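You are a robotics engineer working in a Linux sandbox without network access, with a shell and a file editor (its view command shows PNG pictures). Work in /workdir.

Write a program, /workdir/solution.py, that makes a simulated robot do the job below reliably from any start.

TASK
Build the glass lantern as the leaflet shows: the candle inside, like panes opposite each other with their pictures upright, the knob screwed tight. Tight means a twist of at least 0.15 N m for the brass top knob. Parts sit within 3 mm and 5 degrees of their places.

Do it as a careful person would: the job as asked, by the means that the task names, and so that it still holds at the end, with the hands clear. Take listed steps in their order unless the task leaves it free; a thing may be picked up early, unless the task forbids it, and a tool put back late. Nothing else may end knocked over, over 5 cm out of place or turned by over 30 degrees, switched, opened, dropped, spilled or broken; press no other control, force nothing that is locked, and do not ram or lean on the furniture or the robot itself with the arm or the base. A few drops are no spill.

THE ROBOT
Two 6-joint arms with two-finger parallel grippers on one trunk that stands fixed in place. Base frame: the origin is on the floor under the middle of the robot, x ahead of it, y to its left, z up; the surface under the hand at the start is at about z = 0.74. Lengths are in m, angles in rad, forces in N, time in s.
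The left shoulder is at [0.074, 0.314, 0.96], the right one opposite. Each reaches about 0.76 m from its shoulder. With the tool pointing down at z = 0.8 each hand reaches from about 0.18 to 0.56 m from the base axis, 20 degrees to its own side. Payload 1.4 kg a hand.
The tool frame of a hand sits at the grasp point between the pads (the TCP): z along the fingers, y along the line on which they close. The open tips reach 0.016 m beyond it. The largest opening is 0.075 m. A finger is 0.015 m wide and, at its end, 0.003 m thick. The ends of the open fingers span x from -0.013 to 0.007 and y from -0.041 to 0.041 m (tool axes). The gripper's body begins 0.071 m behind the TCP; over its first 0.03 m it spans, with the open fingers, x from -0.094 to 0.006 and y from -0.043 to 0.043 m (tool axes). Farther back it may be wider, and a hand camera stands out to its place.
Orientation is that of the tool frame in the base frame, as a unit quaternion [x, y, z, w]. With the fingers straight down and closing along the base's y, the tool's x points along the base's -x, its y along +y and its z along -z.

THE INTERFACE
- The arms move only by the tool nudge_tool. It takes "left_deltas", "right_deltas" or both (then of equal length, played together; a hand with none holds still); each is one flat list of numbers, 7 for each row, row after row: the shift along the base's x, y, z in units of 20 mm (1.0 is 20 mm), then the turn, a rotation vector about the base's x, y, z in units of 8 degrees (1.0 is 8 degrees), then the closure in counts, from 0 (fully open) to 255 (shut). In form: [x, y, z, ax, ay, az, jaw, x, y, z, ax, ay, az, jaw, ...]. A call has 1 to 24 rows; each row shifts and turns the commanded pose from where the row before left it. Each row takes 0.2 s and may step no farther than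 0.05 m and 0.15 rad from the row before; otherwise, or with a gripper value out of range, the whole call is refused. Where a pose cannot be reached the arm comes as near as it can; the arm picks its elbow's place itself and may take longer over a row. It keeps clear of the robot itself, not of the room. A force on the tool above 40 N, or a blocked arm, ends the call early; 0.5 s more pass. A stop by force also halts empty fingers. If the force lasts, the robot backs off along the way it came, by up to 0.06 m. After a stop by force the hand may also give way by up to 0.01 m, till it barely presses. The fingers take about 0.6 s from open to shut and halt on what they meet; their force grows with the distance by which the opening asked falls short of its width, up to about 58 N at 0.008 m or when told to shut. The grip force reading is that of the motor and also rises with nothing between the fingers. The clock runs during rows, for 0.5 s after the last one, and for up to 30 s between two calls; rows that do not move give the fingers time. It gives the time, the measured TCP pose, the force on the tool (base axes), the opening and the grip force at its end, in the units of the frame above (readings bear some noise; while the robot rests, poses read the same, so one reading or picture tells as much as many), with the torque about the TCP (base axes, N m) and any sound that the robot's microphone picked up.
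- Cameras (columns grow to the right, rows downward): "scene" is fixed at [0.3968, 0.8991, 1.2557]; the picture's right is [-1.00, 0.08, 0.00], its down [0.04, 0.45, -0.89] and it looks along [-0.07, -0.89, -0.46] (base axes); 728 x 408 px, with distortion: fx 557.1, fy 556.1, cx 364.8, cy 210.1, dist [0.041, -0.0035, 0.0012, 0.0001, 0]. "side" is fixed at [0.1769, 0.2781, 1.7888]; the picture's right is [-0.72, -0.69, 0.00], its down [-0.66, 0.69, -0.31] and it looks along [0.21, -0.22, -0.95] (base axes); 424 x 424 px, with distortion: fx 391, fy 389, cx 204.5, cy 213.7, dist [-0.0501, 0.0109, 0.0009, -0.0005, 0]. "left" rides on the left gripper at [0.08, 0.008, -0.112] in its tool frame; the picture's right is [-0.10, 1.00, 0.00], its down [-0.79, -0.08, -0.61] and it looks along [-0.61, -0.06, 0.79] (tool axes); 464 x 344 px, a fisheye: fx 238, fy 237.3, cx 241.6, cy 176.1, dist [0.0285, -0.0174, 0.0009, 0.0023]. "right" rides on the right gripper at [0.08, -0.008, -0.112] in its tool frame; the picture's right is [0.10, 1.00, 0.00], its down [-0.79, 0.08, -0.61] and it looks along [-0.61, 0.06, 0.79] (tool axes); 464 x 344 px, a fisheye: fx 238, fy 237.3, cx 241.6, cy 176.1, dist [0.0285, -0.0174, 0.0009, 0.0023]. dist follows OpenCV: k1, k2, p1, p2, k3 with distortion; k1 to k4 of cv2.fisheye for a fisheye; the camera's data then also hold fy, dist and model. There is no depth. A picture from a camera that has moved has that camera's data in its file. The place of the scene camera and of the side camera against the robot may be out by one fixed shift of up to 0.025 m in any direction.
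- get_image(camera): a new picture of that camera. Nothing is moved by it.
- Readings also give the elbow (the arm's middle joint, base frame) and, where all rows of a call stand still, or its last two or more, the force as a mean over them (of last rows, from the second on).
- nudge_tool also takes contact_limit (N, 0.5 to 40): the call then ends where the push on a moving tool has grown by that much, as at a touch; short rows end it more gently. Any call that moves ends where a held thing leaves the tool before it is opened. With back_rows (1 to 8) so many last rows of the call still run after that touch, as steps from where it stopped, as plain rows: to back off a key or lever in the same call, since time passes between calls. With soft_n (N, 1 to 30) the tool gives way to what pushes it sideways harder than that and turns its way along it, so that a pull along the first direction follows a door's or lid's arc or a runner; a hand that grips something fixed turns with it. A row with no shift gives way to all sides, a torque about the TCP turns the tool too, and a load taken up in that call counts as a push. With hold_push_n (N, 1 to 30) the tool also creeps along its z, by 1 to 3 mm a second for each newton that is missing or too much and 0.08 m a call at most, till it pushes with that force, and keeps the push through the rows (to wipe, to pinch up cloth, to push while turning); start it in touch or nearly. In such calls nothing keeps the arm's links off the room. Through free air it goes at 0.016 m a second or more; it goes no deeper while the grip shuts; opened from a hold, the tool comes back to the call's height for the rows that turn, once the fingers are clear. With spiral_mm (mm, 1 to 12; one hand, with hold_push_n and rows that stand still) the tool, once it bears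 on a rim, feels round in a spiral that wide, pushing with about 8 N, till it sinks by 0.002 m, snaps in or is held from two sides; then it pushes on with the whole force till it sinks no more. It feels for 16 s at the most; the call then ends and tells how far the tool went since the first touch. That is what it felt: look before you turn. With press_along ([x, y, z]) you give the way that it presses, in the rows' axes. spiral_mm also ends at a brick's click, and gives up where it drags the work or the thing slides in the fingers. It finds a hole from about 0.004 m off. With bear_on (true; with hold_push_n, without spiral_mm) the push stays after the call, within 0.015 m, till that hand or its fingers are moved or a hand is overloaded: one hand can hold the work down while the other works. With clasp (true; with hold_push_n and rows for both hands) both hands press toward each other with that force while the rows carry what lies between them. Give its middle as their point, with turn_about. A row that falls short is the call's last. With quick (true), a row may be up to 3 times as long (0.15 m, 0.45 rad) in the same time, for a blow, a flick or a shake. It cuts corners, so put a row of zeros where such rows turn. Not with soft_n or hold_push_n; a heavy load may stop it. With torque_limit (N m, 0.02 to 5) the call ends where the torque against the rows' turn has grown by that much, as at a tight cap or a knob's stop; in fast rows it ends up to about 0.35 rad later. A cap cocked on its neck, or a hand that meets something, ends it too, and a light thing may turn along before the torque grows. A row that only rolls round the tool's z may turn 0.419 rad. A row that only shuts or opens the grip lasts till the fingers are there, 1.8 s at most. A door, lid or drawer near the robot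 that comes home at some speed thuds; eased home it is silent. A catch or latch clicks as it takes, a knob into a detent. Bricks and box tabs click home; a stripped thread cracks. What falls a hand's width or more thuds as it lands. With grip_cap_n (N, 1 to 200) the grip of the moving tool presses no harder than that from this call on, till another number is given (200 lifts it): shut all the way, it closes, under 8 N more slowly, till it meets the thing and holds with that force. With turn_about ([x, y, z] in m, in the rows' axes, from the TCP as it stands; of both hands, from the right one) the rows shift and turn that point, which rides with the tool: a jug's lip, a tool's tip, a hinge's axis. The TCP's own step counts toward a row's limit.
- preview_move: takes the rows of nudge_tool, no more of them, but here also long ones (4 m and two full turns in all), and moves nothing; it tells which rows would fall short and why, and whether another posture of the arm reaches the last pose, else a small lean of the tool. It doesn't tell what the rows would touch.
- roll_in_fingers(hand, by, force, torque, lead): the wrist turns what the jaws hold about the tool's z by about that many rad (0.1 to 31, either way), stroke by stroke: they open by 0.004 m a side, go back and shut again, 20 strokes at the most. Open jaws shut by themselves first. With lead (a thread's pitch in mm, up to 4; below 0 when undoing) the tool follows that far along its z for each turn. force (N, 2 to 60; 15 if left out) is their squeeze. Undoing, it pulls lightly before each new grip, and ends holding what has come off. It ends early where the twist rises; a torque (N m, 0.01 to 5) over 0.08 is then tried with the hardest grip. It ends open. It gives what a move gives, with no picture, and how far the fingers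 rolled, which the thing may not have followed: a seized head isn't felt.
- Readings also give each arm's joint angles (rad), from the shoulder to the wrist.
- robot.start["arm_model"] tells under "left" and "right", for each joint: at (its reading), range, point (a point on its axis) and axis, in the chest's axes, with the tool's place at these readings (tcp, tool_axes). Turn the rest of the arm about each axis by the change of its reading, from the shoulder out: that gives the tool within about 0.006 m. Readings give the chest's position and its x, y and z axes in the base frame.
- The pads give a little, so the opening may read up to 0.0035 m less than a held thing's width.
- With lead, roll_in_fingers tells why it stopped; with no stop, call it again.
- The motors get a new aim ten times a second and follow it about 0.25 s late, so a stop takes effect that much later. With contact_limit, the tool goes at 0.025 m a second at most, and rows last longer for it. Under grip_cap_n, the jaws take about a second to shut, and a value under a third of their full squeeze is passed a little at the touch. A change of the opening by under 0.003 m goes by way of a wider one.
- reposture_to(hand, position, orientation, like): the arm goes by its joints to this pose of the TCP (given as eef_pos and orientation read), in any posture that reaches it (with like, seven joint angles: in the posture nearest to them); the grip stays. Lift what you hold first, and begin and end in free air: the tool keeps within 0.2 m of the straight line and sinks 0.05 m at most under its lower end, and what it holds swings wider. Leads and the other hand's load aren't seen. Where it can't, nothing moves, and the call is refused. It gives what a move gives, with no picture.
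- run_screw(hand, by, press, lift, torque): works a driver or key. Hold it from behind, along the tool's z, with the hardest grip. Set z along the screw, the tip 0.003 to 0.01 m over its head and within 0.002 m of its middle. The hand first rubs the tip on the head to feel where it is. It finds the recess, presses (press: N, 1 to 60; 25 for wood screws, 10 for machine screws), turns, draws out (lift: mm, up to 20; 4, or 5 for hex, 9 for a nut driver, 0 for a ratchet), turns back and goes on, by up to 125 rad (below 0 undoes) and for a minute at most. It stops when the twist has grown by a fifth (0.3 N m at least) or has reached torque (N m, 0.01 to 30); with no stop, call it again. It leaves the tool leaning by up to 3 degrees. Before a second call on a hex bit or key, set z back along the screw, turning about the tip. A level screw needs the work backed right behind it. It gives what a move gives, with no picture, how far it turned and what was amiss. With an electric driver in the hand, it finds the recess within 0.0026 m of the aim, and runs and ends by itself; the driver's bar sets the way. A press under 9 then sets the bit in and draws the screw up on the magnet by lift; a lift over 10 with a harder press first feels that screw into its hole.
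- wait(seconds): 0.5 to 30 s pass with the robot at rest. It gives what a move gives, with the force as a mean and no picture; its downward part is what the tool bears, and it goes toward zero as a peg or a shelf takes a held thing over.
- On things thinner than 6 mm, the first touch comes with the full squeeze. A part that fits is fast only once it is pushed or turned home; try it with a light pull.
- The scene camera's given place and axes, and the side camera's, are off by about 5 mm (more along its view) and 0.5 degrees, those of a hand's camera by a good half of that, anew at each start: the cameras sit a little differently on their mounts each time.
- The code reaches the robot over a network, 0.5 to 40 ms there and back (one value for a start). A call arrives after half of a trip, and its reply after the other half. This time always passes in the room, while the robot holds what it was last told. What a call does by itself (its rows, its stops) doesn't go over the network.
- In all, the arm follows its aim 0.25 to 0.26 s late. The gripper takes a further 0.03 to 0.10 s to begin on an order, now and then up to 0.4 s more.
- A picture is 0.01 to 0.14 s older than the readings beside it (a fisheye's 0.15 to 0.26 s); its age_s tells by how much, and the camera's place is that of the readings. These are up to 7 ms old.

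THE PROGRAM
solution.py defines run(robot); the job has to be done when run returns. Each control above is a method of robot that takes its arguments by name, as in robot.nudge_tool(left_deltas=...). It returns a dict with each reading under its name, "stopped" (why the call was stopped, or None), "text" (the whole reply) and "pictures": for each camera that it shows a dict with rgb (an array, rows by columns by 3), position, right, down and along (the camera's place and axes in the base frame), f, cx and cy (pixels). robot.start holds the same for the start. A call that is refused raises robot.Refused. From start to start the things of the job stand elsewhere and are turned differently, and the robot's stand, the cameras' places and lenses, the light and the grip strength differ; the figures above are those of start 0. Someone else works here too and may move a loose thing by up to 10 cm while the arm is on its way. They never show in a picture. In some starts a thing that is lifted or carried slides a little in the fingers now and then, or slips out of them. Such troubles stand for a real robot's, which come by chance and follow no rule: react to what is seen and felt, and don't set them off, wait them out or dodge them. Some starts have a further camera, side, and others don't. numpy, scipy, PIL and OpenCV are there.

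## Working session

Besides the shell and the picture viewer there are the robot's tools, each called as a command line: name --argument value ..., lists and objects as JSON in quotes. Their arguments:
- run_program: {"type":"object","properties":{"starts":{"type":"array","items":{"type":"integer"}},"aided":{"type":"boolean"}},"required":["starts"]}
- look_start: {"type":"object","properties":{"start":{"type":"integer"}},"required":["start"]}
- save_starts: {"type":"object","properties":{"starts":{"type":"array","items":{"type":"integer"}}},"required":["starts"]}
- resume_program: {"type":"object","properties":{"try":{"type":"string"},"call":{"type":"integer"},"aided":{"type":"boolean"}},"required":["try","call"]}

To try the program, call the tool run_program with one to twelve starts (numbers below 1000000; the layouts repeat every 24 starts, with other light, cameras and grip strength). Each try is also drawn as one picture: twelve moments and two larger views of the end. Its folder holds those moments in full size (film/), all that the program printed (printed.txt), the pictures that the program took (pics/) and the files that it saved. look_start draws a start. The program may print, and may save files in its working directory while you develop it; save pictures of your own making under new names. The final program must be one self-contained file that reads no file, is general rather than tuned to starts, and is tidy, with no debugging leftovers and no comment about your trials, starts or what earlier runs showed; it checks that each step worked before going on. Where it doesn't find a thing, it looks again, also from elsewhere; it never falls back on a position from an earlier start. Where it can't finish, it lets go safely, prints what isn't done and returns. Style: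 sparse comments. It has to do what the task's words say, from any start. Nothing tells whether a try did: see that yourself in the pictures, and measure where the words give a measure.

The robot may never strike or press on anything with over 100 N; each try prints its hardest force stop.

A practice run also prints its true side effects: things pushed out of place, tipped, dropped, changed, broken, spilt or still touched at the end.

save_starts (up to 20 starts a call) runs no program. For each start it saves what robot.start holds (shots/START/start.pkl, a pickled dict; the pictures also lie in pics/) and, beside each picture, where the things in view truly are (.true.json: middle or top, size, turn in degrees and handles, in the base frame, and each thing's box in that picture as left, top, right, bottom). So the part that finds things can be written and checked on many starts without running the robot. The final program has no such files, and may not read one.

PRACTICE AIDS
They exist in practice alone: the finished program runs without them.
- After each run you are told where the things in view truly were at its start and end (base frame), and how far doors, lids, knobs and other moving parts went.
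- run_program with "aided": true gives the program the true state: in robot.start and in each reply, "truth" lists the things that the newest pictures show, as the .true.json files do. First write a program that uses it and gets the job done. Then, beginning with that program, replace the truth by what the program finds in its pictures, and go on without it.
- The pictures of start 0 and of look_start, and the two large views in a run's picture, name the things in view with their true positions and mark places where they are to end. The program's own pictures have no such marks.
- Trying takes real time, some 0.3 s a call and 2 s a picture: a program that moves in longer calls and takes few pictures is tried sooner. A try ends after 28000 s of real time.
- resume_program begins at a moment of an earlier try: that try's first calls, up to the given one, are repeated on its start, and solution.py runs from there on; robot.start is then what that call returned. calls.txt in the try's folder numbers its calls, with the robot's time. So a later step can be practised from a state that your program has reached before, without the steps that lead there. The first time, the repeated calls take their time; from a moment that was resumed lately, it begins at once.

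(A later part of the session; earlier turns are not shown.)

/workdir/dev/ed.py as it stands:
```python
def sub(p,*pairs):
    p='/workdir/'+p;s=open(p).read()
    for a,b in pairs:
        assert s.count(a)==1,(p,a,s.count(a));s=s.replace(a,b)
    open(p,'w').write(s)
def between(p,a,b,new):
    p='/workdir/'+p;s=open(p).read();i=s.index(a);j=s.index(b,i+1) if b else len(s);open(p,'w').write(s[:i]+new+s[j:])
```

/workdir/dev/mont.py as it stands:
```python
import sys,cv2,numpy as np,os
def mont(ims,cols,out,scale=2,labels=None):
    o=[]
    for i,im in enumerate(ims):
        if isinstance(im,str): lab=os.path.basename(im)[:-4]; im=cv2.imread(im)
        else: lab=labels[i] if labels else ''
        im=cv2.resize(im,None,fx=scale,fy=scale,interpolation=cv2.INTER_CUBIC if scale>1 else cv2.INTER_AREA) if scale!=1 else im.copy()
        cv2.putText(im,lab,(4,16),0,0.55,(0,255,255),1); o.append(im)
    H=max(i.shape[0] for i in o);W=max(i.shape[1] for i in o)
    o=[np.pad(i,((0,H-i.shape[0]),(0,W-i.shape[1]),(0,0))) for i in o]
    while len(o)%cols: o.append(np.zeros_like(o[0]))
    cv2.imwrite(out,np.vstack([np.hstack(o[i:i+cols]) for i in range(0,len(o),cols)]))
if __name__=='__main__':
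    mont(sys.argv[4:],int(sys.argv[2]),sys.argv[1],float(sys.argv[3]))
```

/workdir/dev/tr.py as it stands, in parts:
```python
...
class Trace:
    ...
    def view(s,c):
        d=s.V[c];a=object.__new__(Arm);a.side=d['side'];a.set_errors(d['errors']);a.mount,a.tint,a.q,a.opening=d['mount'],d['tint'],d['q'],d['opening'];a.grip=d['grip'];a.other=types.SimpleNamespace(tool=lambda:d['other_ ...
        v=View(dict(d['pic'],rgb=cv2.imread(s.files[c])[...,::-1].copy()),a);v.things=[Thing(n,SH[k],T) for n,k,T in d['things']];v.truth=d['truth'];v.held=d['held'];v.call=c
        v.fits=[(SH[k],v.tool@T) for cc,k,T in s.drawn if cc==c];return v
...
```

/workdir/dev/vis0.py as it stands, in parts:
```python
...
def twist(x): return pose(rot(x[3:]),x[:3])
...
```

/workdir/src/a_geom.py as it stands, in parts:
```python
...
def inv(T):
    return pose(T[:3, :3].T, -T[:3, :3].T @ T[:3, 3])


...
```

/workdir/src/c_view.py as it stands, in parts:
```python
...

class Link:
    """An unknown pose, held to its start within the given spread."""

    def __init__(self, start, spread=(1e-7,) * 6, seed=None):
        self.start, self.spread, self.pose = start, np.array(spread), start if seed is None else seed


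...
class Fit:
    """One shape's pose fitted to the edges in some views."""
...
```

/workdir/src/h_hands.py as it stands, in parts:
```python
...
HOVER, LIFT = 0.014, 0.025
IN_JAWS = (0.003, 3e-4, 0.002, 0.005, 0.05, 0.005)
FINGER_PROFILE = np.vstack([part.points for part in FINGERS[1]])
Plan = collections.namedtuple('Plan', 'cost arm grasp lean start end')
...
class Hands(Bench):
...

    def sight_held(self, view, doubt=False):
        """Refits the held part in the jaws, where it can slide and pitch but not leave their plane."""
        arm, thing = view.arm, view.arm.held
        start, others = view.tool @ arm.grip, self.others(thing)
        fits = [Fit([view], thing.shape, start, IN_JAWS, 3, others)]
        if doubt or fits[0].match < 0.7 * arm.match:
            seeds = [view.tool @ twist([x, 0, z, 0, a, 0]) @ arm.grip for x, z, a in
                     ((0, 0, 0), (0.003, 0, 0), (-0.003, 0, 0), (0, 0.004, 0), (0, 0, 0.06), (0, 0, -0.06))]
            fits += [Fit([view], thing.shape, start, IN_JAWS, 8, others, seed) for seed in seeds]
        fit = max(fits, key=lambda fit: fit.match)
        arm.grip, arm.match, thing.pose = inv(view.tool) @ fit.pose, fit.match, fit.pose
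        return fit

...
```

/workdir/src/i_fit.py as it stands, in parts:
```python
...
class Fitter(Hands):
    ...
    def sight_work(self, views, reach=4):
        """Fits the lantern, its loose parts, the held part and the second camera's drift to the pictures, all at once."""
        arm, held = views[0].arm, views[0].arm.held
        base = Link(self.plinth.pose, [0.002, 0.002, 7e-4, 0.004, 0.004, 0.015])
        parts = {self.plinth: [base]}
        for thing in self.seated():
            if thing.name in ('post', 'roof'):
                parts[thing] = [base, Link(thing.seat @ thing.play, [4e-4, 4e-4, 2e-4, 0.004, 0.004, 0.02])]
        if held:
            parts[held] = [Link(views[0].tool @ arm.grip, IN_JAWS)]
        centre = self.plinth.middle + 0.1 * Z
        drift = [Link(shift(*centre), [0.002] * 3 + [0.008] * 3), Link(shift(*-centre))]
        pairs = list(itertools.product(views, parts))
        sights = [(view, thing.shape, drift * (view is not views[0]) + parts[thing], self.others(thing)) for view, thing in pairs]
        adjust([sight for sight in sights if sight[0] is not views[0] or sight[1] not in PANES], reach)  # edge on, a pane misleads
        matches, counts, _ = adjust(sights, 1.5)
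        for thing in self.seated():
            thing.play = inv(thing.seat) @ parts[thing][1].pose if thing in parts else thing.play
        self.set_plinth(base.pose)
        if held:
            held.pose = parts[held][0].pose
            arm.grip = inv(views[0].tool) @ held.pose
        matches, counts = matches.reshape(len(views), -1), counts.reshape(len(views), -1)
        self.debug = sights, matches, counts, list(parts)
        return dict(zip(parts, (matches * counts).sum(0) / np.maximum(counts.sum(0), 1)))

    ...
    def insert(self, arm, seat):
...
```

```bash
cd /workdir; cat src/g_bench.py; cat dev/trace.py dev/tr.py dev/lg.sh dev/mk.sh
```

```text
# ---------------------------------------------------------------- the bench

# Hand poses: the arm's inward swing, radius, height, and the hand's inward turn, outward tilt and roll (degrees).
SURVEY = [(-25, 0.28, 0.97, 0, -10, 0), (-15, 0.44, 0.96, 0, 20, 0), (0, 0.36, 0.96, 50, 0, 0), (15, 0.44, 0.96, 0, 20, 0),
          (20, 0.26, 0.97, 0, -10, 0), (42, 0.46, 0.96, 0, 25, 0), (45, 0.4, 0.96, -60, 10, -20), (50, 0.36, 0.96, 40, -10, 20)]
PARKED = (-45, 0.2, 0.98, 0, 0, 0)
RACK_ROW = (-0.096, -0.032, 0.032, 0.096)


def spot(arm, swing, radius, height, turn, tilt, roll):
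    a = -arm.side * rad(swing)
    R = rz(a - arm.side * rad(turn)) @ ry(-rad(tilt)) @ rx(arm.side * rad(roll)) @ DOWN
    return pose(R, [0.06 + radius * np.cos(a), 0.3 * arm.side + radius * np.sin(a), height])


def fixture(name, *bodies):
    shape = Shape(None, 1)
    shape.solids = [Solid(points) for points in bodies]
    return Thing(name, shape, np.eye(4))


class Hand:
    """Points that stand for a hand and what it holds, each with the room that it needs."""

    def __init__(self, jaw, shape=None, grip=None):
        fine = [FINGER_RIND[s] + s * jaw / 2 * Y for s in (-1, 1)] + ([apply(grip, shape.rind)] if shape else [])
        self.points = np.vstack(fine + [HAND_RIND])
        self.room = np.r_[np.zeros(sum(map(len, fine))), np.full(len(HAND_RIND), 0.005), np.full(4, 0.05)]


class Bench:
    """Both arms, what they know of the things on the table, and their ways among them."""

    def __init__(self, robot):
        self.robot, self.random = robot, np.random.default_rng(0)
        self.left, self.right = self.arms = Arm(robot, 'left'), Arm(robot, 'right')
        self.left.other, self.right.other = self.right, self.left
        self.calibration = None
        self.things, self.boards = [], []
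        self.fixtures = [fixture('trunk', corners((-0.3, -0.425, 0.79), (0.155, 0.425, 0.85)), corners((-0.2, -0.1, 0.8), (0.1, 0.1, 1.5)))]

    # ---- moving

    def limbs(self, arm, q):
        joints = apply(arm.frame, chain(arm.side, q + arm.errors[:6])[0])
        return np.array([joints[2] + t * (joints[3] - joints[2]) for t in (0.5, 0.75, 1)] + [joints[4]])

    def clearance(self, arm, q, hand, skip=None, alone=True):
        """The least gap, up to 3 cm, between the arm at these joint readings and anything else; alone, the other arm is parked."""
        points = np.vstack([apply(arm.tool(q), hand.points), self.limbs(arm, q)])
        least = min(0.03, (points[:, 2] - hand.room).min() - TABLE)
        low, high = points[:-4].min(0) - 0.04, points[:-4].max(0) + 0.04
        for thing in self.things + self.boards + self.fixtures:
            box = apply(thing.pose, thing.shape.hull)
            if thing not in (skip, arm.held) and (box.min(0) < high).all() and (box.max(0) > low).all():
                least = min(least, (thing.distance(points) - hand.room).min())
        other = arm.other
        if not alone and norm(other.tool()[:3, 3] - (low + high) / 2) < 0.5:
            bulk = np.vstack([self.limbs(other, other.q), apply(other.tool(), np.array([[-0.05, 0, -0.11], [0.06, 0, -0.12], [0, 0, -0.03]]))])
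            least = min(least, (norm(points[:, None] - bulk, axis=2).min(1) - hand.room).min() - 0.07)
        return least

    @staticmethod
    def steps(arm, a, b, stride):
        A, M, B = (chain(arm.side, q)[2] for q in (a, (a + b) / 2, b))
        length = norm((A - M)[:3, 3]) + norm((B - M)[:3, 3])
        count = int(max(length / stride, norm(b - a) / (3 * stride))) + 1
        return [a + (b - a) * (k + 1) / count for k in range(count)]

    def route(self, arm, goal):
        """Joint readings to pass through so that nothing is touched."""
        hand = Hand(max(arm.opening, arm.jaw), arm.held and arm.held.shape, arm.grip)
        ends = [(q, self.clearance(arm, q, hand, alone=False) - 0.002) for q in (arm.q, goal)]

        def clear(q):
            return self.clearance(arm, q, hand, alone=False) > min([0.02] + [gap + 0.04 * max(0, norm(q - end) - 0.04) for end, gap in ends])

        def free(a, b):
            steps = self.steps(arm, a, b, 0.012)
            return all(clear(steps[k]) for k in self.random.permutation(len(steps)))

        if free(arm.q, goal):
            return [goal]
        trees = [[arm.q]], [[goal]]
        for k in range(600):
            own, other = trees[k % 2], trees[1 - k % 2]
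            centre = arm.q + (goal - arm.q) * self.random.uniform() if k % 3 else own[0][0]
            q = np.clip(centre + self.random.normal(0, 0.12 + k / 1200, 6) - [0, 0.08, 0.08, -0.1, 0, 0], LOWEST + 0.05, HIGHEST - 0.05)
            nearest = min(own, key=lambda way: norm(way[-1] - q))
            if clear(q) and free(nearest[-1], q):
                own.append(nearest + [q])
                for way in sorted(other, key=lambda way: norm(way[-1] - q))[:2]:
                    if free(q, way[-1]):
                        way = (own[-1] + way[::-1])[::-1 if k % 2 else 1]
                        for i in range(len(way) - 2, 0, -1):
                            way = way[:i] + way[i + 1:] if free(way[i - 1], way[i + 1]) else way
                        return way[1:]
        raise Trouble('no free way for the %s arm' % arm.name)

    def travel(self, arm, T, alone=True):
        goal = arm.solve(T)
        if leeway(goal) < -0.03:
            raise Trouble('out of reach for the %s arm' % arm.name)
        if alone and not arm.other.parked:
            self.park(arm.other)
        arm.parked, way = False, [arm.q] + self.route(arm, goal)
        path = []
        for a, b in zip(way, way[1:]):
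            path += self.steps(arm, a, b, 0.02 if arm.held else 0.035) + [b]
        if not arm.follow(path):
            raise Trouble('the %s arm was stopped on its way' % arm.name)

    def park(self, arm):
        self.travel(arm, spot(arm, *PARKED), alone=False)
        arm.parked = True

    # ---- looking

    def others(self, thing):
        return [other for other in self.things + self.boards[:1] if other is not thing and norm(other.middle - thing.middle) < 0.3]

    def viewpoints(self, arm, things, distances, rises, worth=lambda way: 1):
        """Hand poses from which the things show well, the best first; worth rates the direction towards the camera."""
        centre, found = np.mean([thing.middle for thing in things], 0), []
        homeward = np.arctan2(0.3 * arm.side - centre[1], 0.06 - centre[0])
        marks = [(apply(thing.pose, thing.shape.rind[::len(thing.shape.rind) // 25]), self.others(thing)) for thing in things]
        for swing, rise, distance in itertools.product(rad(np.arange(-90, 91, 18)), rad(rises), distances):
            way = rz(homeward + swing) @ ry(-rise) @ X
            eye, shown = centre + distance * way, None
            for roll in rad([0, -45, 45, -90, 90]):
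                R = rot(roll * way) @ rz(homeward + swing + np.pi) @ ry(rise - rad(73)) @ DOWN
                T = pose(R, eye - R @ arm.mount[:3, 3])
                q = arm.solve(T)
                if leeway(q) > 0.05:
                    shown = shown or [~hidden(points, eye, others) for points, others in marks]
                    view = arm.foresee(q)
                    seen = [(view.sees(points) & free).mean() for (points, _), free in zip(marks, shown)]
                    found.append(((min(seen) + np.mean(seen)) * worth(way) / np.sqrt(distance) - abs(roll) / 30, T))
        hand = Hand(FULL_OPENING, arm.held and arm.held.shape, arm.grip)
        return (T for _, T in sorted(found, key=lambda item: -item[0]) if self.clearance(arm, arm.solve(T), hand) > 0.02)

    def look_at(self, arm, thing, distance, count):
        """Pictures of the thing from different sides."""
        views, arm.jaw = [], arm.jaw if arm.held else FULL_OPENING
        for T in self.viewpoints(arm, [thing], (distance, 1.2 * distance), (40, 55, 70), lambda way: 1 + way[2] / 2):
            if all(norm((T @ arm.mount)[:3, 3] - view.eye) > 0.3 * distance for view in views):
                self.travel(arm, T)
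                views.append(arm.look())
                if len(views) == count:
                    break
        return views

    def nearest_arm(self, thing):
        return min((arm for arm in self.arms if not arm.held), key=lambda arm: norm(arm.middle - thing.middle))

    def resight(self, thing, views, half=0.008):
        """Refits a loose thing near its known place; tells whether it is there."""
        shape, others = thing.shape, self.others(thing)
        starts = [thing.pose] + (resting(shape, thing.middle, self.boards) if shape.folds > 4 else [])
        spread = [0.004, 0.004, 0.001, 0.006 if shape is PLINTH else 0.03, 0.006 if shape in [PLINTH] + PANES else 0.03, 0.05]
        fit = search(views, shape, starts, half, spread, others, tries=3) if views else None
        if not fit or fit.score < 0.25:
            return False
        thing.pose, thing.lost = aligned(fit.pose, thing.pose, shape.folds), False
        return True

    def inspect(self, thing):
        return self.resight(thing, self.look_at(self.nearest_arm(thing), thing, 0.13 + 0.5 * norm(np.ptp(thing.shape.hull, axis=0)), 2))

    def sweep(self, arm):
        """Pictures of the arm's side of the table, from new places each time."""
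        jitter, views, arm.jaw, arm.swept = arm.swept, [], FULL_OPENING, True
        for place in SURVEY:
            T = spot(arm, *place + jitter * self.random.uniform(-1, 1, 6) * [8, 0.02, 0, 10, 0, 0])
            if self.clearance(arm, arm.solve(T), Hand(FULL_OPENING)) > 0.02 and leeway(arm.solve(T)) > -0.03:
                self.travel(arm, T)
                views.append(arm.look())
        return views

    def locate(self, thing, views):
        """Searches the views for a thing that may lie anywhere; tells whether something like it shows."""
        others = [other for other in self.things if other is not thing and not other.lost]
        fit = find_part(views, thing.shape, others, self.boards, self.depth)
        if fit and fit.score > 0.15:
            thing.pose = fit.pose
        return bool(fit and fit.score > 0.15)

    def refit_boards(self, views):
        """Follows the boards, and with the rack what stands in it."""
        for board in self.boards:
            near = showing(views, board.shape, board.pose, 4, least=0.3)
            fit = near and search(near, board.shape, [board.pose], 0.11, [0.01, 0.01, 0.001, 0.003, 0.003, 0.1])
            if fit and fit.score > 0.3:
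                for thing in self.posts + self.panes:
                    if thing.seat is None and lean(thing.pose) < 0.2 and board.distance(thing.pose[:3, 3]) < 0.002:
                        thing.pose = fit.pose @ inv(board.pose) @ thing.pose
                board.pose = fit.pose

    def find(self, thing):
        """Looks for a lost thing: near its last place first, then all over the table."""
        views = self.look_at(self.nearest_arm(thing), thing, 0.27, 3)
        for arm in [None] + [arm for arm in self.arms if not arm.held] * 2:
            views += self.sweep(arm) if arm else []
            self.refit_boards(views)
            if self.resight(thing, showing(views, thing.shape, thing.pose, 3, self.others(thing), 0.3)) and self.inspect(thing):
                return
            if self.locate(thing, views) and self.inspect(thing):
                return
        thing.lost = True
        raise Trouble('the %s cannot be found' % thing.name)

    def calibrate(self, views):
        """Finds the plinth and the roof, and from their sightings the errors of both arms."""
        self.calibration, self.plinth, self.roof, sightings = Calibration(self.arms), Thing('plinth', PLINTH), Thing('roof', ROOF), []
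        for arm in self.arms:
            own = [view for view in views if view.arm is arm]
            arm.find_fingers(own[:5])
            arm.tint = table_tint(own)
            for place in blobs(own, 'dark', TABLE + 0.024, 0.14, 3):
                for view in showing(own, PLINTH, shift(*place[:2], TABLE), 5, least=0.7):
                    fits = [(sight_slab(view, thing.shape, place, 0.04), thing) for thing in (self.plinth, self.roof)]
                    fit, thing = max(fits, key=lambda item: item[0].match)
                    if fit.match > 0.78 and fit.count > 200:
                        sightings.append((view, thing, fit))
        for view, thing, fit in sorted(sightings, key=lambda item: (item[1] is self.roof, -item[2].match)):
            if thing.pose is None or norm((fit.pose - thing.pose)[:3, 3]) < 0.1:
                self.calibration.add(view, thing, fit)
        for view in views:
            view.place()
        if self.plinth.pose is None or self.roof.pose is None:
            raise Trouble('the plinth or the roof does not show')

    def survey(self):
        """Looks over the table with both hands and finds all parts."""
        views = self.sweep(self.left) + self.sweep(self.right)
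        self.calibrate(views)
        self.boards = [Thing(name, shape, fit.pose) for name, shape, fit in zip(('rack', 'board'), (RACK, BOARD), find_boards(views))]
        rack = self.boards[0].pose
        self.posts = [Thing('post', POST, rack @ shift(x, -0.08, 0.018)) for x in RACK_ROW]
        self.panes = [Thing('pane', PANES[0], rack @ pose(ry(0.05) @ rz(np.pi / 2), [x, 0.04, 0.006])) for x in RACK_ROW]
        self.things = [self.plinth, self.roof] + self.posts + self.panes
        oranges = []
        for pane in self.panes:
            near = showing(views, pane.shape, pane.pose, 3, self.others(pane), 0.2)
            oranges.append(np.subtract(*[filling(near, shape, pane.pose, np.zeros((1, 3)), self.others(pane))[0] for shape in PANES]))
        for k in np.argsort(oranges)[:2]:
            self.panes[k].shape = PANES[1]
        x, y = rack[0, 3], rack[1, 3] - 0.3
        self.depth = x - 0.21, x + 0.24
        wedge = [(x + dx, y + dy, z) for dx, z in ((0.19, TABLE), (0.39, TABLE), (0.39, 1.01)) for dy in (-0.25, 0.25)]
        self.fixtures[1:] = [fixture('leaflet', wedge)]
        small = [Thing(*kind, shift(x, y, TABLE)) for kind in (('cup', CUP), ('candle', CANDLE), ('cowl', COWL), ('knob', KNOB))]
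        self.cup, self.candle, self.cowl, self.knob = small
        for thing in small:
            thing.lost = not self.locate(thing, views)
            self.things.append(thing)
        for thing in sorted(small, key=lambda thing: thing.middle[1]):
            thing.lost = thing.lost or not self.inspect(thing)


# ================= dev only
import pickle,sys,os,time,glob,traceback,json
np.set_printoptions(precision=1,suppress=True,linewidth=220)
SHAPES={'plinth':PLINTH,'roof':ROOF,'post':POST,'rack':RACK,'board':BOARD,'pane0':PANES[0],'pane1':PANES[1],'cup':CUP,'candle':CANDLE,'cowl':COWL,'knob':KNOB}
TRUE={'lantern plinth':'plinth','lantern roof':'roof','pane board':'rack','roof board':'board','grooved post':'post','starfish pane':'pane','sand dollar pane':'pane','brass candle cup':'cup','stub candle':'candle','copper cowl':'cowl','brass top knob':'knob'}
CLASSES={c.__name__:c for c in(Thing,Arm,Calibration,View,Builder,Shape,Solid)}
def shape_name(s): return next((k for k,v in SHAPES.items() if v is s),None)
def _plan(*a): return Plan(*a)
def _new(n): return object.__new__(CLASSES[n])
class Pk(pickle.Pickler):
    def persistent_id(s,o):
        if isinstance(o,Rec): return 'robot'
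        if isinstance(o,Shape) and shape_name(o): return 'S'+shape_name(o)
        if o is _new: return 'new'
        if o is _plan: return 'plan'
    def reducer_override(s,o):
        if type(o).__name__=='Plan': return _plan,tuple(o)
        if type(o).__name__ in CLASSES:
            d=o.__dict__
            if isinstance(o,View): d={k:v for k,v in d.items() if k in('arm','q','opening','call')}
            return _new,(type(o).__name__,),d
        return NotImplemented
def restore(f,robot):
    u=pickle.Unpickler(open(f,'rb'));u.persistent_load=lambda i:robot if i=='robot' else _new if i=='new' else _plan if i=='plan' else SHAPES[i[1:]];return u.load()
class Rec:
    def __init__(s,robot): s._r=robot;s.start=robot.start;s.Refused=robot.Refused;s.n=0;s.last=robot.start;s.truth=[];s.moves=[]
    def __getattr__(s,n):
        f=getattr(s._r,n)
        def g(**k):
            r=f(**k);s.n+=1
            if n=='get_image': s.truth=r.get('truth') or []
            else:
                s.last=r;s.moves.append((s.n,n,k,{a:b for a,b in r.items() if a not in('pictures','truth')}))
                if r.get('stopped') or n!='nudge_tool' or any(w in r['text'] for w in('reach','sound','heard','click','thud')): log('  !!',n,r.get('stopped'),'|',' '.join(l for l in r['text'].split('\n') if not l.startswith(('left_','right_','chest','clock')))[:420])
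            return r
        return g
R=None;LOG=None;VIEWS=[];DRAWN=[]
def log(*a): print('%d'%R.n,*a,file=LOG,flush=True)
def err(t):
    c=[x for x in R.truth if TRUE.get(x['name'])==t.name]
    if not c: return ''
    m=apply(t.pose,np.array([0,0,{'plinth':.013,'roof':.029,'candle':.0185}.get(t.name,t.shape.middle[2])]));x=min(c,key=lambda x:norm(m-x['centre']))
    return 'err%s t%.0f/%d'%(nums((m-x['centre'])*1e3),np.degrees(lean(t.pose)),x['tilt'])
def nums(x): return '['+' '.join('%.1f'%v for v in x)+']'
def mm(T): x=untwist(T);return nums(x[:3]*1e3)+nums(np.degrees(x[3:]))
def terr(t):
    c=[x for x in R.truth if TRUE.get(x['name'])==t.name]
    if not c: return None,0
    m=apply(t.pose,np.array([0,0,{'plinth':.013,'roof':.029,'candle':.0185}.get(t.name,t.shape.middle[2])]));x=min(c,key=lambda x:norm(m-x['centre']));return (m-x['centre'])*1e3,x['tilt']
def rel(t):
    (a,k),(b,_)=terr(t),terr(B.plinth)
    return '' if a is None or b is None else 'rel%s t%d'%(nums((a-b)@(B.plinth.pose@SEAT)[:3,:3]),k)
def wrap(cls,name,after):
    f=getattr(cls,name,None)
    if f is None: return
    def g(s,*a,**k):
        t=time.process_time();r=f(s,*a,**k);after(s,r,time.process_time()-t,*a,**k);return r
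    setattr(cls,name,g)
def drawn(v,t,T=None): DRAWN.append((v.call,shape_name(t.shape),inv(v.tool)@(t.pose if T is None else T)))
def w_look(s,v,dt):
    v.call=R.n;VIEWS.append(dict(call=R.n,side=s.side,q=v.q,opening=v.opening,errors=s.errors,mount=s.mount,tint=s.tint,truth=R.truth,held=s.held and s.held.name,grip=s.grip,tool=v.tool,other_hand=[x[1:] for x in v.other_hand],things=[(t.name,shape_name(t.shape),t.pose) for t in B.things+B.boards],pic=dict(f=v.focal[0],fy=v.focal[1],cx=v.centre[0],cy=v.centre[1],dist=v.dist[:-1][::-1])))
wrap(Arm,'look',w_look)
_search=search
def search(*a,**k):
    global LASTFIT
    LASTFIT=_search(*a,**k);return LASTFIT
def w_resight(s,r,dt,t,views,*a,**k): drawn(views[-1],t,LASTFIT.pose);log('  resight',t.name,r,'m%.2f f%.2f n%d'%(LASTFIT.match,LASTFIT.fill,LASTFIT.count),err(t),'%.1fs'%dt)
wrap(Builder,'resight',w_resight)
def w_held(s,f,dt,v,*a,**k): t=v.arm.held;SEAT is None and drawn(v,t);SEAT is None and log('  held',t.name,'m%.2f n%d'%(f.match,f.count),'grip',mm(inv(v.arm.grip)@pose(DOWN)),'op%.1f'%(v.opening*1e3),err(t))
wrap(Builder,'sight_held',w_held)
def w_work(s,f,dt,views,*a,**k):
    sights,M,C,parts=s.debug;del s.debug;t=views[0].arm.held;o=''
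    for v,sh,links,_ in sights: DRAWN.append((v.call,shape_name(sh),inv(v.tool)@functools.reduce(np.matmul,[l.pose for l in links])))
    if t is not None and SEAT is not None: o='off'+mm(inv(s.target(t,SEAT))@t.pose)+' '+rel(t)+' g'+mm(inv(views[0].arm.grip)@pose(DOWN))
    log('  work',' | '.join(' '.join('%d'%(m*100) if c>15 else '-' for m,c in zip(*x)) for x in zip(M,C)),o or err(s.plinth))
wrap(Builder,'sight_work',w_work)
SEAT=None;_insert=Builder.insert
def insert(s,arm,seat,*a,**k):
    global SEAT
    SEAT=seat;log(' insert',arm.held.name)
    try: r=_insert(s,arm,seat,*a,**k)
    finally: SEAT=None
    log(' inserted',arm.held and mm(inv(s.plinth.pose@seat)@arm.held.pose),'F',arm.force);SEAT=None;return r
Builder.insert=insert
def w_slide(s,r,dt,T,*a,**k):
    if SEAT is not None and s.held is not None and a and a[0]<.0045: log('    slide',mm(inv(B.plinth.pose@SEAT)@s.held.pose),'aim z %.1f'%((inv(B.plinth.pose@SEAT)@T@s.grip)[2,3]*1e3),'F',s.force)
wrap(Arm,'slide',w_slide)
_pick=Builder.pick
def pick(s,t,p): log(' pick',t.name,'%s cost %.2f pitch %.0f lean %s'%(p.arm.name,p.cost,np.degrees(np.arctan2(-p.grasp[0,2],-p.grasp[2,2])),p.lean));return _pick(s,t,p)
Builder.pick=pick
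def w_misfit(s,r,dt,t,views): drawn(views[0],t,LASTF.pose);log('  misfit',t.name,'m%.2f n%d'%(LASTF.match,LASTF.count),mm(inv(s.target(t,t.seat))@LASTF.pose),'true',truerel(t))
wrap(Builder,'misfit',w_misfit)
def w_Fit(s,*a,**k):
    global LASTF
    LASTF=s
wrap(Fit,'__init__',w_Fit)
wrap(Builder,'locate',lambda s,r,dt,t,v:log('  locate',t.name,r,len(v),err(t),'%.1fs'%dt))
wrap(Builder,'set_down',lambda s,r,dt,a,g:log('  set down at',nums(g[:3,3]*1e3)))
def truerel(t):
    c=[x for x in R.truth if TRUE.get(x['name'])==t.name];p=[x for x in R.truth if x['name']=='lantern plinth']
    if not c or not p: return ''
    m=apply(t.seat,np.array([0,0,{'roof':.029,'candle':.0185}.get(t.name,t.shape.middle[2])-.013]));m=B.plinth.pose[:3,:3]@m+p[0]['centre'];x=min(c,key=lambda x:norm(m-x['centre']));return nums((x['centre']-m)*1e3)+' t%d'%x['tilt']
def w_follow(s,r,dt,path,loaded=False,**k):
    if 'torque_limit' in k or k.get('rest')==3: log('    turn',r,len(path),'T %.2f'%s.torque[2])
wrap(Arm,'follow',w_follow)
wrap(Builder,'route',lambda s,r,dt,*a:(len(r)>1 or dt>1) and log('  route',len(r),'%.1fs'%dt))
wrap(Builder,'sites',lambda s,r,dt,*a,**k:log(' sites',len(r),[('%.2f %.2f %.3f'%x[:3],[t.name for t in x[3]],mm(x[-1])) for x in r[:1]],'%.1fs'%dt))
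def patch(B):
    import copy
    B.left.other,B.right.other=B.right,B.left
    for t in B.things+B.boards+B.fixtures: t.__dict__.setdefault('play',np.eye(4));t.__dict__.setdefault('lost',False)
    for a in B.arms:
        a.__dict__.setdefault('swept',True);a.__dict__.setdefault('plan',None)
        if not hasattr(a,'lens'): a.lens=pickle.load(open('/workdir/runs/006_start32/log.pkl','rb'))[0][2]['pictures'][a.name]
def run(robot):
    global R,LOG,B
    cv2.setNumThreads(1);R=Rec(robot);LOG=open('log.txt','w');cfg=json.load(open('/workdir/dev/cfg.json'));first=0
    key=lambda r:np.r_[r['left_joint angles'],r['right_joint angles']]
    if robot.start['clock']>0:
        I=[pickle.load(open(f,'rb')) for f in glob.glob('/workdir/dev/states/*.idx')];i=min(I,key=lambda i:norm(i['key']-key(robot.start))+abs(i['clock']-robot.start['clock'])*1e-4)
        B=restore(i['file'],R);patch(B);R.n=i['call'];first=i['step'];log('RESUMED',i['file'],norm(i['key']-key(robot.start)))
    else: B=Builder(R)
    k=-1
    try:
        for k,(name,step) in enumerate(B.agenda()):
            if k<first: continue
            if k>=cfg['until']: break
            t0=time.process_time();B.persist(step);f=os.path.abspath('state%d.pkl'%(k+1))
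            Pk(open(f,'wb')).dump(B);call=R.moves[-1][0]
            pickle.dump(dict(file=f,key=key(R.last),clock=R.last['clock'],call=call,step=k+1),open('/workdir/dev/states/%s_%d.idx'%(os.path.basename(os.getcwd()),k+1),'wb'))
            log('STEP',k,name,'done; resume at call',call,'clock %.0f cpu %.0f'%(R.last['clock'],time.process_time()-t0))
            if k==0: log(*[t.name+' '+err(t)+' LOST'*t.lost+';' for t in B.things if t.name not in('post','pane')])
        else: B.withdraw()
        print('ended')
    except Exception as e:
        log(traceback.format_exc()[-900:]);print('FAILED',k,repr(e));Pk(open('statefail.pkl','wb')).dump(B)
    finally: pickle.dump((VIEWS,DRAWN,R.moves),open('trace.pkl','wb'))
_print=print
def print(*a,**k):
    _print(*a,**k)
    if not k and LOG is not None and LOG is not sys.stdout and str(a[0]).startswith('Trying'): log('TROUBLE',*a)
# python dev/tr.py RUN out cols zoom box call...   overlays of fits on a run's pictures
import sys,types
exec(open('/workdir/dev/lib.py').read())
SH={'plinth':PLINTH,'roof':ROOF,'post':POST,'rack':RACK,'board':BOARD,'pane0':PANES[0],'pane1':PANES[1],'cup':CUP,'candle':CANDLE,'cowl':COWL,'knob':KNOB}
class Trace:
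    def __init__(s,run):
        s.dir=glob.glob(f'/workdir/runs/{run}*')[0];V,s.drawn,s.moves=pickle.load(open(s.dir+'/trace.pkl','rb'));s.V={v['call']:v for v in V}
        F=[f for f in sorted(glob.glob(s.dir+'/pics/*.png')) if not f.split('/')[-1].startswith('000_')];s.files=dict(zip(sorted(s.V),F[-len(V):]))
    def view(s,c):
        d=s.V[c];a=object.__new__(Arm);a.side=d['side'];a.set_errors(d['errors']);a.mount,a.tint,a.q,a.opening=d['mount'],d['tint'],d['q'],d['opening'];a.grip=d['grip'];a.other=types.SimpleNamespace(tool=lambda:d['other_hand'][2][0] if 'other_hand' in d else shift(9,9,9),opening=norm((d['other_hand'][0][0]-d['other_hand'][1][0])[:3,3]) if 'other_hand' in d else 0)
        v=View(dict(d['pic'],rgb=cv2.imread(s.files[c])[...,::-1].copy()),a);v.things=[Thing(n,SH[k],T) for n,k,T in d['things']];v.truth=d['truth'];v.held=d['held'];v.call=c
        v.fits=[(SH[k],v.tool@T) for cc,k,T in s.drawn if cc==c];return v
if sys.argv[0].endswith('tr.py'):
    t=Trace(sys.argv[1]);z=float(sys.argv[4]);box=int(sys.argv[5]);ims=[];C=[(0,255,0),(255,0,255),(255,255,0),(0,0,255)]
    for c in sys.argv[6:]:
        v=t.view(int(c.rstrip('rc')));ims.append(draw(v,[] if c[-1]=='r' else [(sh,T,C[i%4],[x for x in v.things if norm(x.middle-apply(T,sh.middle))>.012 and x.name!='board']) for i,(sh,T) in enumerate(v.fits)],z,box))
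    mont(ims,int(sys.argv[3]),'/workdir/v/'+sys.argv[2]+'.png',1,sys.argv[6:])
#!/bin/bash
# usage: lg.sh RUN [grep -v pattern]
cat /workdir/runs/$1*/log.txt | grep -v -E "route |${2:-NOTHING}" | cut -c1-${W:-190}
#!/bin/bash
# usage: mk.sh until [extra files]
cd /workdir; echo "{\"until\": ${1:-99}}" > dev/cfg.json; shift
cat src/*.py dev/trace.py "$@" > solution.py; python -m py_compile solution.py
```

```bash
cd /workdir; W=200 dev/lg.sh 021 | sed -n '1,/insert cup/p' | tail -22; export OMP_NUM_THREADS=1; python dev/tr.py 021 out 3 4 130 200r 200 202 204 219r 219
```

```text
52 plinth err[-31.3 -68.4 0.0] t0/0; roof err[-1.1 0.6 0.5] t0/0; cup err[1.5 -0.8 -1.5] t13/15; candle err[-0.3 -0.7 2.1] t1/0; cowl err[1.1 0.3 -1.0] t2/0; knob err[1.3 -0.1 0.9] t3/0;
52  sites 246 [('0.40 0.34 0.030', [], '[325.0 105.0 740.0][0.0 0.0 0.0]')] 2.2s
52  pick plinth left cost 0.52 pitch -0 lean 0
57   resight plinth False m0.25 f0.48 n304 err[-31.3 -68.4 0.0] t0/0 0.1s
57 TROUBLE Trying again: the plinth is not where it was.
63   resight plinth False m0.22 f0.45 n888 err[-31.3 -68.4 0.0] t0/0 0.1s
63   locate plinth True 3 err[1.2 -1.4 -1.4] t1/0 0.4s
68   resight plinth True m0.80 f0.94 n627 err[1.7 -0.2 -1.2] t0/0 0.1s
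68  sites 247 [('0.40 0.34 0.030', [], '[325.0 105.0 740.0][0.0 0.0 0.0]')] 2.1s
68  pick plinth left cost 0.51 pitch -0 lean 0
70   resight plinth True m0.85 f0.89 n326 err[1.1 -1.3 -0.5] t0/0 0.1s
72   resight plinth True m0.81 f0.90 n297 err[0.1 -1.6 -1.3] t0/0 0.1s
81   held plinth m0.80 n255 grip [-2.5 48.2 30.7][0.1 0.1 -0.2] op43.5 err[-1.2 -0.8 -0.5] t1/1
84   held plinth m0.84 n254 grip [-2.8 48.2 30.9][0.2 0.0 -0.1] op43.5 err[-0.7 -2.2 0.2] t1/1
91   resight plinth True m0.87 f0.89 n311 err[-0.5 -0.3 -0.3] t0/0 0.1s
91   set down at [325.0 105.0 740.0]
103 STEP 1 the plinth done; resume at call 102 clock 200 cpu 8
103  pick cup right cost 0.64 pitch -0 lean 0
105   resight cup True m0.69 f0.90 n138 err[0.3 -0.4 -2.4] t12/15 0.1s
107   resight cup True m0.71 f0.87 n138 err[0.9 0.6 -1.2] t13/15 0.1s
114   held cup m0.55 n121 grip [-2.2 -0.3 27.4][0.1 -0.5 0.0] op51.2 err[1.0 1.0 -0.2] t14/16
114  insert cup
```

View /workdir/v/out.png

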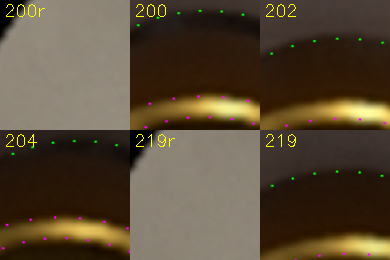

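```bash
cd /workdir; cat dev/lib.py; export OMP_NUM_THREADS=1; python dev/tr.py 021 out 2 4 600 200 202 204 114
```

```text
import sys,glob,pickle,time
sys.path.insert(0,'/workdir/dev')
from mont import mont
for f in sorted(glob.glob('/workdir/src/*.py')): exec(compile(open(f).read(),f,'exec'))
np.set_printoptions(precision=2,suppress=True,linewidth=200)
def draw(v,items,z=2,box=None):
    im=cv2.resize(v.rgb[...,::-1],None,fx=z,fy=z,interpolation=cv2.INTER_CUBIC);allp=[np.zeros((0,2))]
    for it in items:
        sh,T=it[:2];col=it[2] if len(it)>2 else (0,255,0)
        P=apply(T,sh.contour(apply(inv(T),v.eye))[0]);uv=v.project(P[v.sees(P,it[3] if len(it)>3 else ())]);allp.append(uv)
        for p in (uv+0.5)*z-0.5: cv2.circle(im,(int(p[0]*16),int(p[1]*16)),10,col,-1,cv2.LINE_AA,4)
    if box:
        allp=np.vstack(allp);c=(allp.mean(0)*z).astype(int) if len(allp) else np.array([box,box]);x=np.clip(c[0]-box//2,0,im.shape[1]-box);y=np.clip(c[1]-box//2,0,im.shape[0]-box);im=im[y:y+box,x:x+box]
    return im
def pics(run):
    """(hand, picture, opening, truth, tag) of a run, old or new log format"""
    L=pickle.load(open(f'/workdir/runs/{run}/log.pkl','rb'));out=[]
    if len(L[0])==2:
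        last=L[0][1]
        for e in L:
            if e[0]=='move': last=e[1]
            if e[0]=='pic' and e[2] in('left','right'): out.append((e[2],e[1]['pictures'][e[2]],last[e[2]+'_opening'],e[1].get('truth'),e[3]))
        return out,L[0][1]
    last=L[0][2]
    for n,k,r in L:
        if 'left_opening' in r: last=r
        if n=='get_image' and k['camera'] in('left','right'): h=k['camera'];out.append((h,r['pictures'][h],last[h+'_opening'],r.get('truth'),''))
    return out,L[0][2]
def pfit(vs,Ts,make,p,sched=(3,2,2,1.5,1,1,1),prior=0.003,spread=(.01,)*3+(.1,)*3,T0=None):
    """shape parameters, with one pose for each group of views"""
    p=np.array(p,float);p0=p.copy();n=len(p);T0=T0 or list(Ts);L=np.diag(1/np.array(spread)**2)
    for sg in sched:
        sh=make(*p);sh2=[make(*(p+2e-6*e)) for e in np.eye(n)]
        A=np.eye(n)/np.array(prior)**2;B=-A@(p-p0);keep=[];rms=[]
        for g,T,S in zip(vs,Ts,T0):
            H=np.zeros((n+6,n+6));b=np.zeros(n+6);H[n:,n:]=L;b[n:]=-L@untwist(inv(S)@T)
            for v in g:
                eye=apply(inv(T),v.eye);P=sh.contour(eye)[0];P2=[s.contour(eye)[0] for s in sh2]
                if any(len(x)!=len(P) for x in P2): continue
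                ok=v.sees(apply(T,P));r,w,J=v.edge_terms(sh,T,sg)
                if not len(r): continue
                w=w/(1+(r/0.5/sg)**2)/0.5**2;J=np.c_[np.array([((x-P)[ok]*J[:,:3]).sum(1)/2e-6 for x in P2]).T,J]
                H+=J.T@(J*w[:,None]);b+=J.T@(w*r);rms.append(np.median(abs(r)))
            K=np.linalg.inv(H[n:,n:]);A+=H[:n,:n]-H[:n,n:]@K@H[n:,:n];B+=b[:n]-H[:n,n:]@K@b[n:];keep.append((K,H[n:,:n],b[n:]))
        x=np.linalg.solve(A,B);p=p+x
        for j,(K,C,b) in enumerate(keep): Ts[j]=Ts[j]@twist(K@(b-C@x))
    print('p',p*1e3,'\nsd',np.sqrt(np.diag(np.linalg.inv(A)))*1e3,'med',np.median(rms),np.max(rms),len(rms));return p,Ts
PAL={'dark':(40,40,140),'wood':(0,120,200),'board':(170,220,240),'copper':(255,0,255),'brass':(0,255,255),'wax':(255,255,255),'green':(0,200,0),'table':(140,100,60)}
def classes(v):
    return np.clip(sum(v.mask(k)[...,None]*np.array(c) for k,c in PAL.items()),0,255).astype(np.uint8)
```

View /workdir/v/out.png

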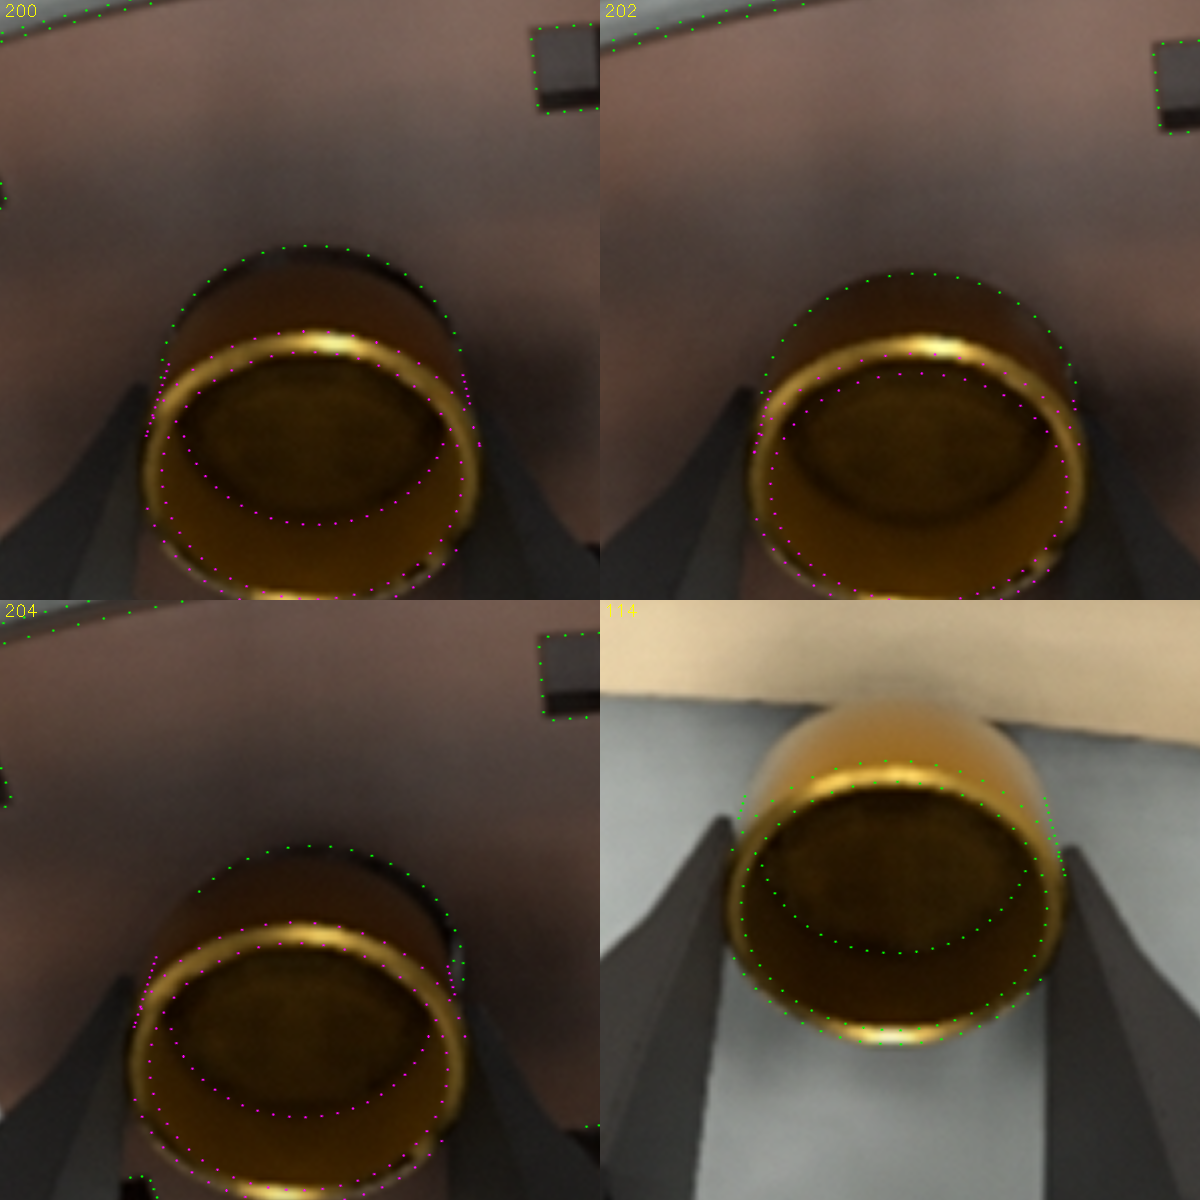

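```bash
cd /workdir; cat dev/ed.py; cat > /tmp/e.py <<'EOF'
import sys;sys.path.insert(0,'/workdir/dev')
from ed import *
sub('/workdir/src/h_hands.py',
("IN_JAWS = (0.003, 3e-4, 0.002, 0.005, 0.05, 0.005)\n","FIRM, IN_JAWS = (0.002, 3e-4, 1.5e-4, 0.003, 0.002, 0.003), (0.003, 3e-4, 0.002, 0.005, 0.05, 0.005)\n"),
)
between('/workdir/src/h_hands.py',"    def sight_held(","    @staticmethod\n    def let_go",'''    def sight_held(self, view, fresh=False):
        """Refits the held part, which can slide and pitch in the jaws; only a clearly better match counts as such a slip."""
        arm, thing = view.arm, view.arm.held
        start, others = view.tool @ arm.grip, self.others(thing)
        fits = [(0.1, Fit([view], thing.shape, start, FIRM, 4, others))]
        if not fresh:
            fits.append((0.16, Fit([view], thing.shape, start, FIXED, 1, others)))
        fits.append((0, Fit([view], thing.shape, start, IN_JAWS, 3, others)))
        if fresh or max(fit.match for _, fit in fits) < 0.75 * arm.match:
            seeds = [view.tool @ twist([x, 0, z, 0, a, 0]) @ arm.grip for x, z, a in
                     ((0, 0, 0), (0.003, 0, 0), (-0.003, 0, 0), (0, 0.004, 0), (0, 0, 0.06), (0, 0, -0.06))]
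            fits += [(0, Fit([view], thing.shape, start, IN_JAWS, 8, others, seed)) for seed in seeds]
        fit = max(fits, key=lambda item: item[0] + item[1].match)[1]
        arm.grip, arm.match, thing.pose = inv(view.tool) @ fit.pose, fit.match, fit.pose
        return fit

''')
sub('/workdir/src/c_view.py',("class Link:","FIXED = (1e-7,) * 6\n\n\nclass Link:"),("spread=(1e-7,) * 6, seed","spread=FIXED, seed"))
sub('/workdir/src/i_fit.py',("[Link(views[0].tool @ arm.grip, IN_JAWS)]","[Link(views[0].tool @ arm.grip, IN_JAWS if len(views) > 1 else FIXED)]"))
EOF
python /tmp/e.py; grep -n "def sight_held" -A3 src/h_hands.py | head -5; grep -c "def let_go" src/h_hands.py; dev/mk.sh 99
```

```text
def sub(p,*pairs):
    p='/workdir/'+p;s=open(p).read()
    for a,b in pairs:
        assert s.count(a)==1,(p,a,s.count(a));s=s.replace(a,b)
    open(p,'w').write(s)
def between(p,a,b,new):
    p='/workdir/'+p;s=open(p).read();i=s.index(a);j=s.index(b,i+1) if b else len(s);open(p,'w').write(s[:i]+new+s[j:])
131:    def sight_held(self, view, doubt=False):
132-        """Refits the held part in the jaws, where it can slide and pitch but not leave their plane."""
133-        arm, thing = view.arm, view.arm.held
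134-        start, others = view.tool @ arm.grip, self.others(thing)
1Traceback (most recent call last):
  File "/tmp/e.py", line 3, in <module>
    sub('/workdir/src/h_hands.py',
    ~~~^^^^^^^^^^^^^^^^^^^^^^^^^^^
    ("IN_JAWS = (0.003, 3e-4, 0.002, 0.005, 0.05, 0.005)\n","FIRM, IN_JAWS = (0.002, 3e-4, 1.5e-4, 0.003, 0.002, 0.003), (0.003, 3e-4, 0.002, 0.005, 0.05, 0.005)\n"),
    ^^^^^^^^^^^^^^^^^^^^^^^^^^^^^^^^^^^^^^^^^^^^^^^^^^^^^^^^^^^^^^^^^^^^^^^^^^^^^^^^^^^^^^^^^^^^^^^^^^^^^^^^^^^^^^^^^^^^^^^^^^^^^^^^^^^^^^^^^^^^^^^^^^^^^^^^^^^^^^^^^^
    )
    ^
  File "/workdir/dev/ed.py", line 2, in sub
    p='/workdir/'+p;s=open(p).read()
                      ~~~~^^^
FileNotFoundError: [Errno 2] No such file or directory: '/workdir//workdir/src/h_hands.py'
```

resume_program --try "021_start38" --call 102 --aided true

```text
start 38: the program ran to its end; ended at 577 s after 472 calls; force stops 0; side effects: lantern cup is still touched; picture: runs/022_start38/film.png
truly, at the start (base frame, m): lantern plinth middle [0.409, 0.011, 0.753], turned 71.0 degrees; grooved post middle [0.352, 0.29, 0.818], turned -90.0 degrees; grooved post middle [0.416, 0.29, 0.818], turned -90.0 degrees; grooved post middle [0.48, 0.29, 0.818], turned -90.0 degrees; grooved post middle [0.544, 0.29, 0.818], turned -90.0 degrees; sand dollar pane middle [0.419, 0.41, 0.805], turned -90.0 degrees; starfish pane middle [0.355, 0.41, 0.805], turned -90.0 degrees; starfish pane middle [0.483, 0.41, 0.805], turned -90.0 degrees; sand dollar pane middle [0.547, 0.41, 0.805], turned -90.0 degrees; brass candle cup middle [0.512, -0.373, 0.758], turned -178.0 degrees; stub candle middle [0.543, -0.053, 0.758], turned -34.0 degrees; lantern roof middle [0.567, -0.173, 0.781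], turned 180.0 degrees; copper cowl middle [0.353, -0.16, 0.76], turned 85.0 degrees; brass top knob middle [0.429, -0.289, 0.766], turned -64.0 degrees; pane board middle [0.448, 0.37, 0.749], turned -90.0 degrees; roof board middle [0.448, -0.23, 0.746], turned -90.0 degrees
truly, at the end (base frame, m): lantern plinth middle [0.326, 0.105, 0.753], turned 90.0 degrees; grooved post middle [0.352, 0.29, 0.818], turned -90.0 degrees; grooved post middle [0.416, 0.29, 0.818], turned -90.0 degrees; grooved post middle [0.48, 0.29, 0.818], turned -90.0 degrees; grooved post middle [0.544, 0.29, 0.818], turned -90.0 degrees; sand dollar pane middle [0.419, 0.41, 0.805], turned -90.0 degrees; starfish pane middle [0.355, 0.41, 0.805], turned -90.0 degrees; starfish pane middle [0.483, 0.41, 0.805], turned -90.0 degrees; sand dollar pane middle [0.547, 0.41, 0.805], turned -90.0 degrees; brass candle cup middle [0.324, 0.104, 0.777], turned -102.0 degrees; stub candle middle [0.543, -0.053, 0.758], turned -34.0 degrees; lantern roof middle [0.567, -0.173, 0.781], turned 180.0 degrees; copper cowl middle [0.353, -0.16, 0.76], turned 85.0 degrees; brass top knob middle [0.429, -0.289, 0.766], turned -64.0 degrees; pane board middle [0.448, 0.37, 0.749], turned -90.0 degrees; roof board middle [0.448, -0.23, 0.746], turned -90.0 degrees
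Trying again: the cup would not go in.
Trying again: the cup would not go in.
Trying again: the cup would not go in.
Trying again: the cup would not go in.
FAILED 2 Trouble('the cup would not go in')
```

```bash
cd /workdir; sed -i "s#'/workdir/src/#'src/#g" /tmp/e.py; python /tmp/e.py && grep -n "def sight_held" -A2 src/h_hands.py | head -5; grep -c "def let_go" src/h_hands.py; dev/mk.sh 99
```

```text
131:    def sight_held(self, view, fresh=False):
132-        """Refits the held part, which can slide and pitch in the jaws; only a clearly better match counts as such a slip."""
133-        arm, thing = view.arm, view.arm.held
1
```

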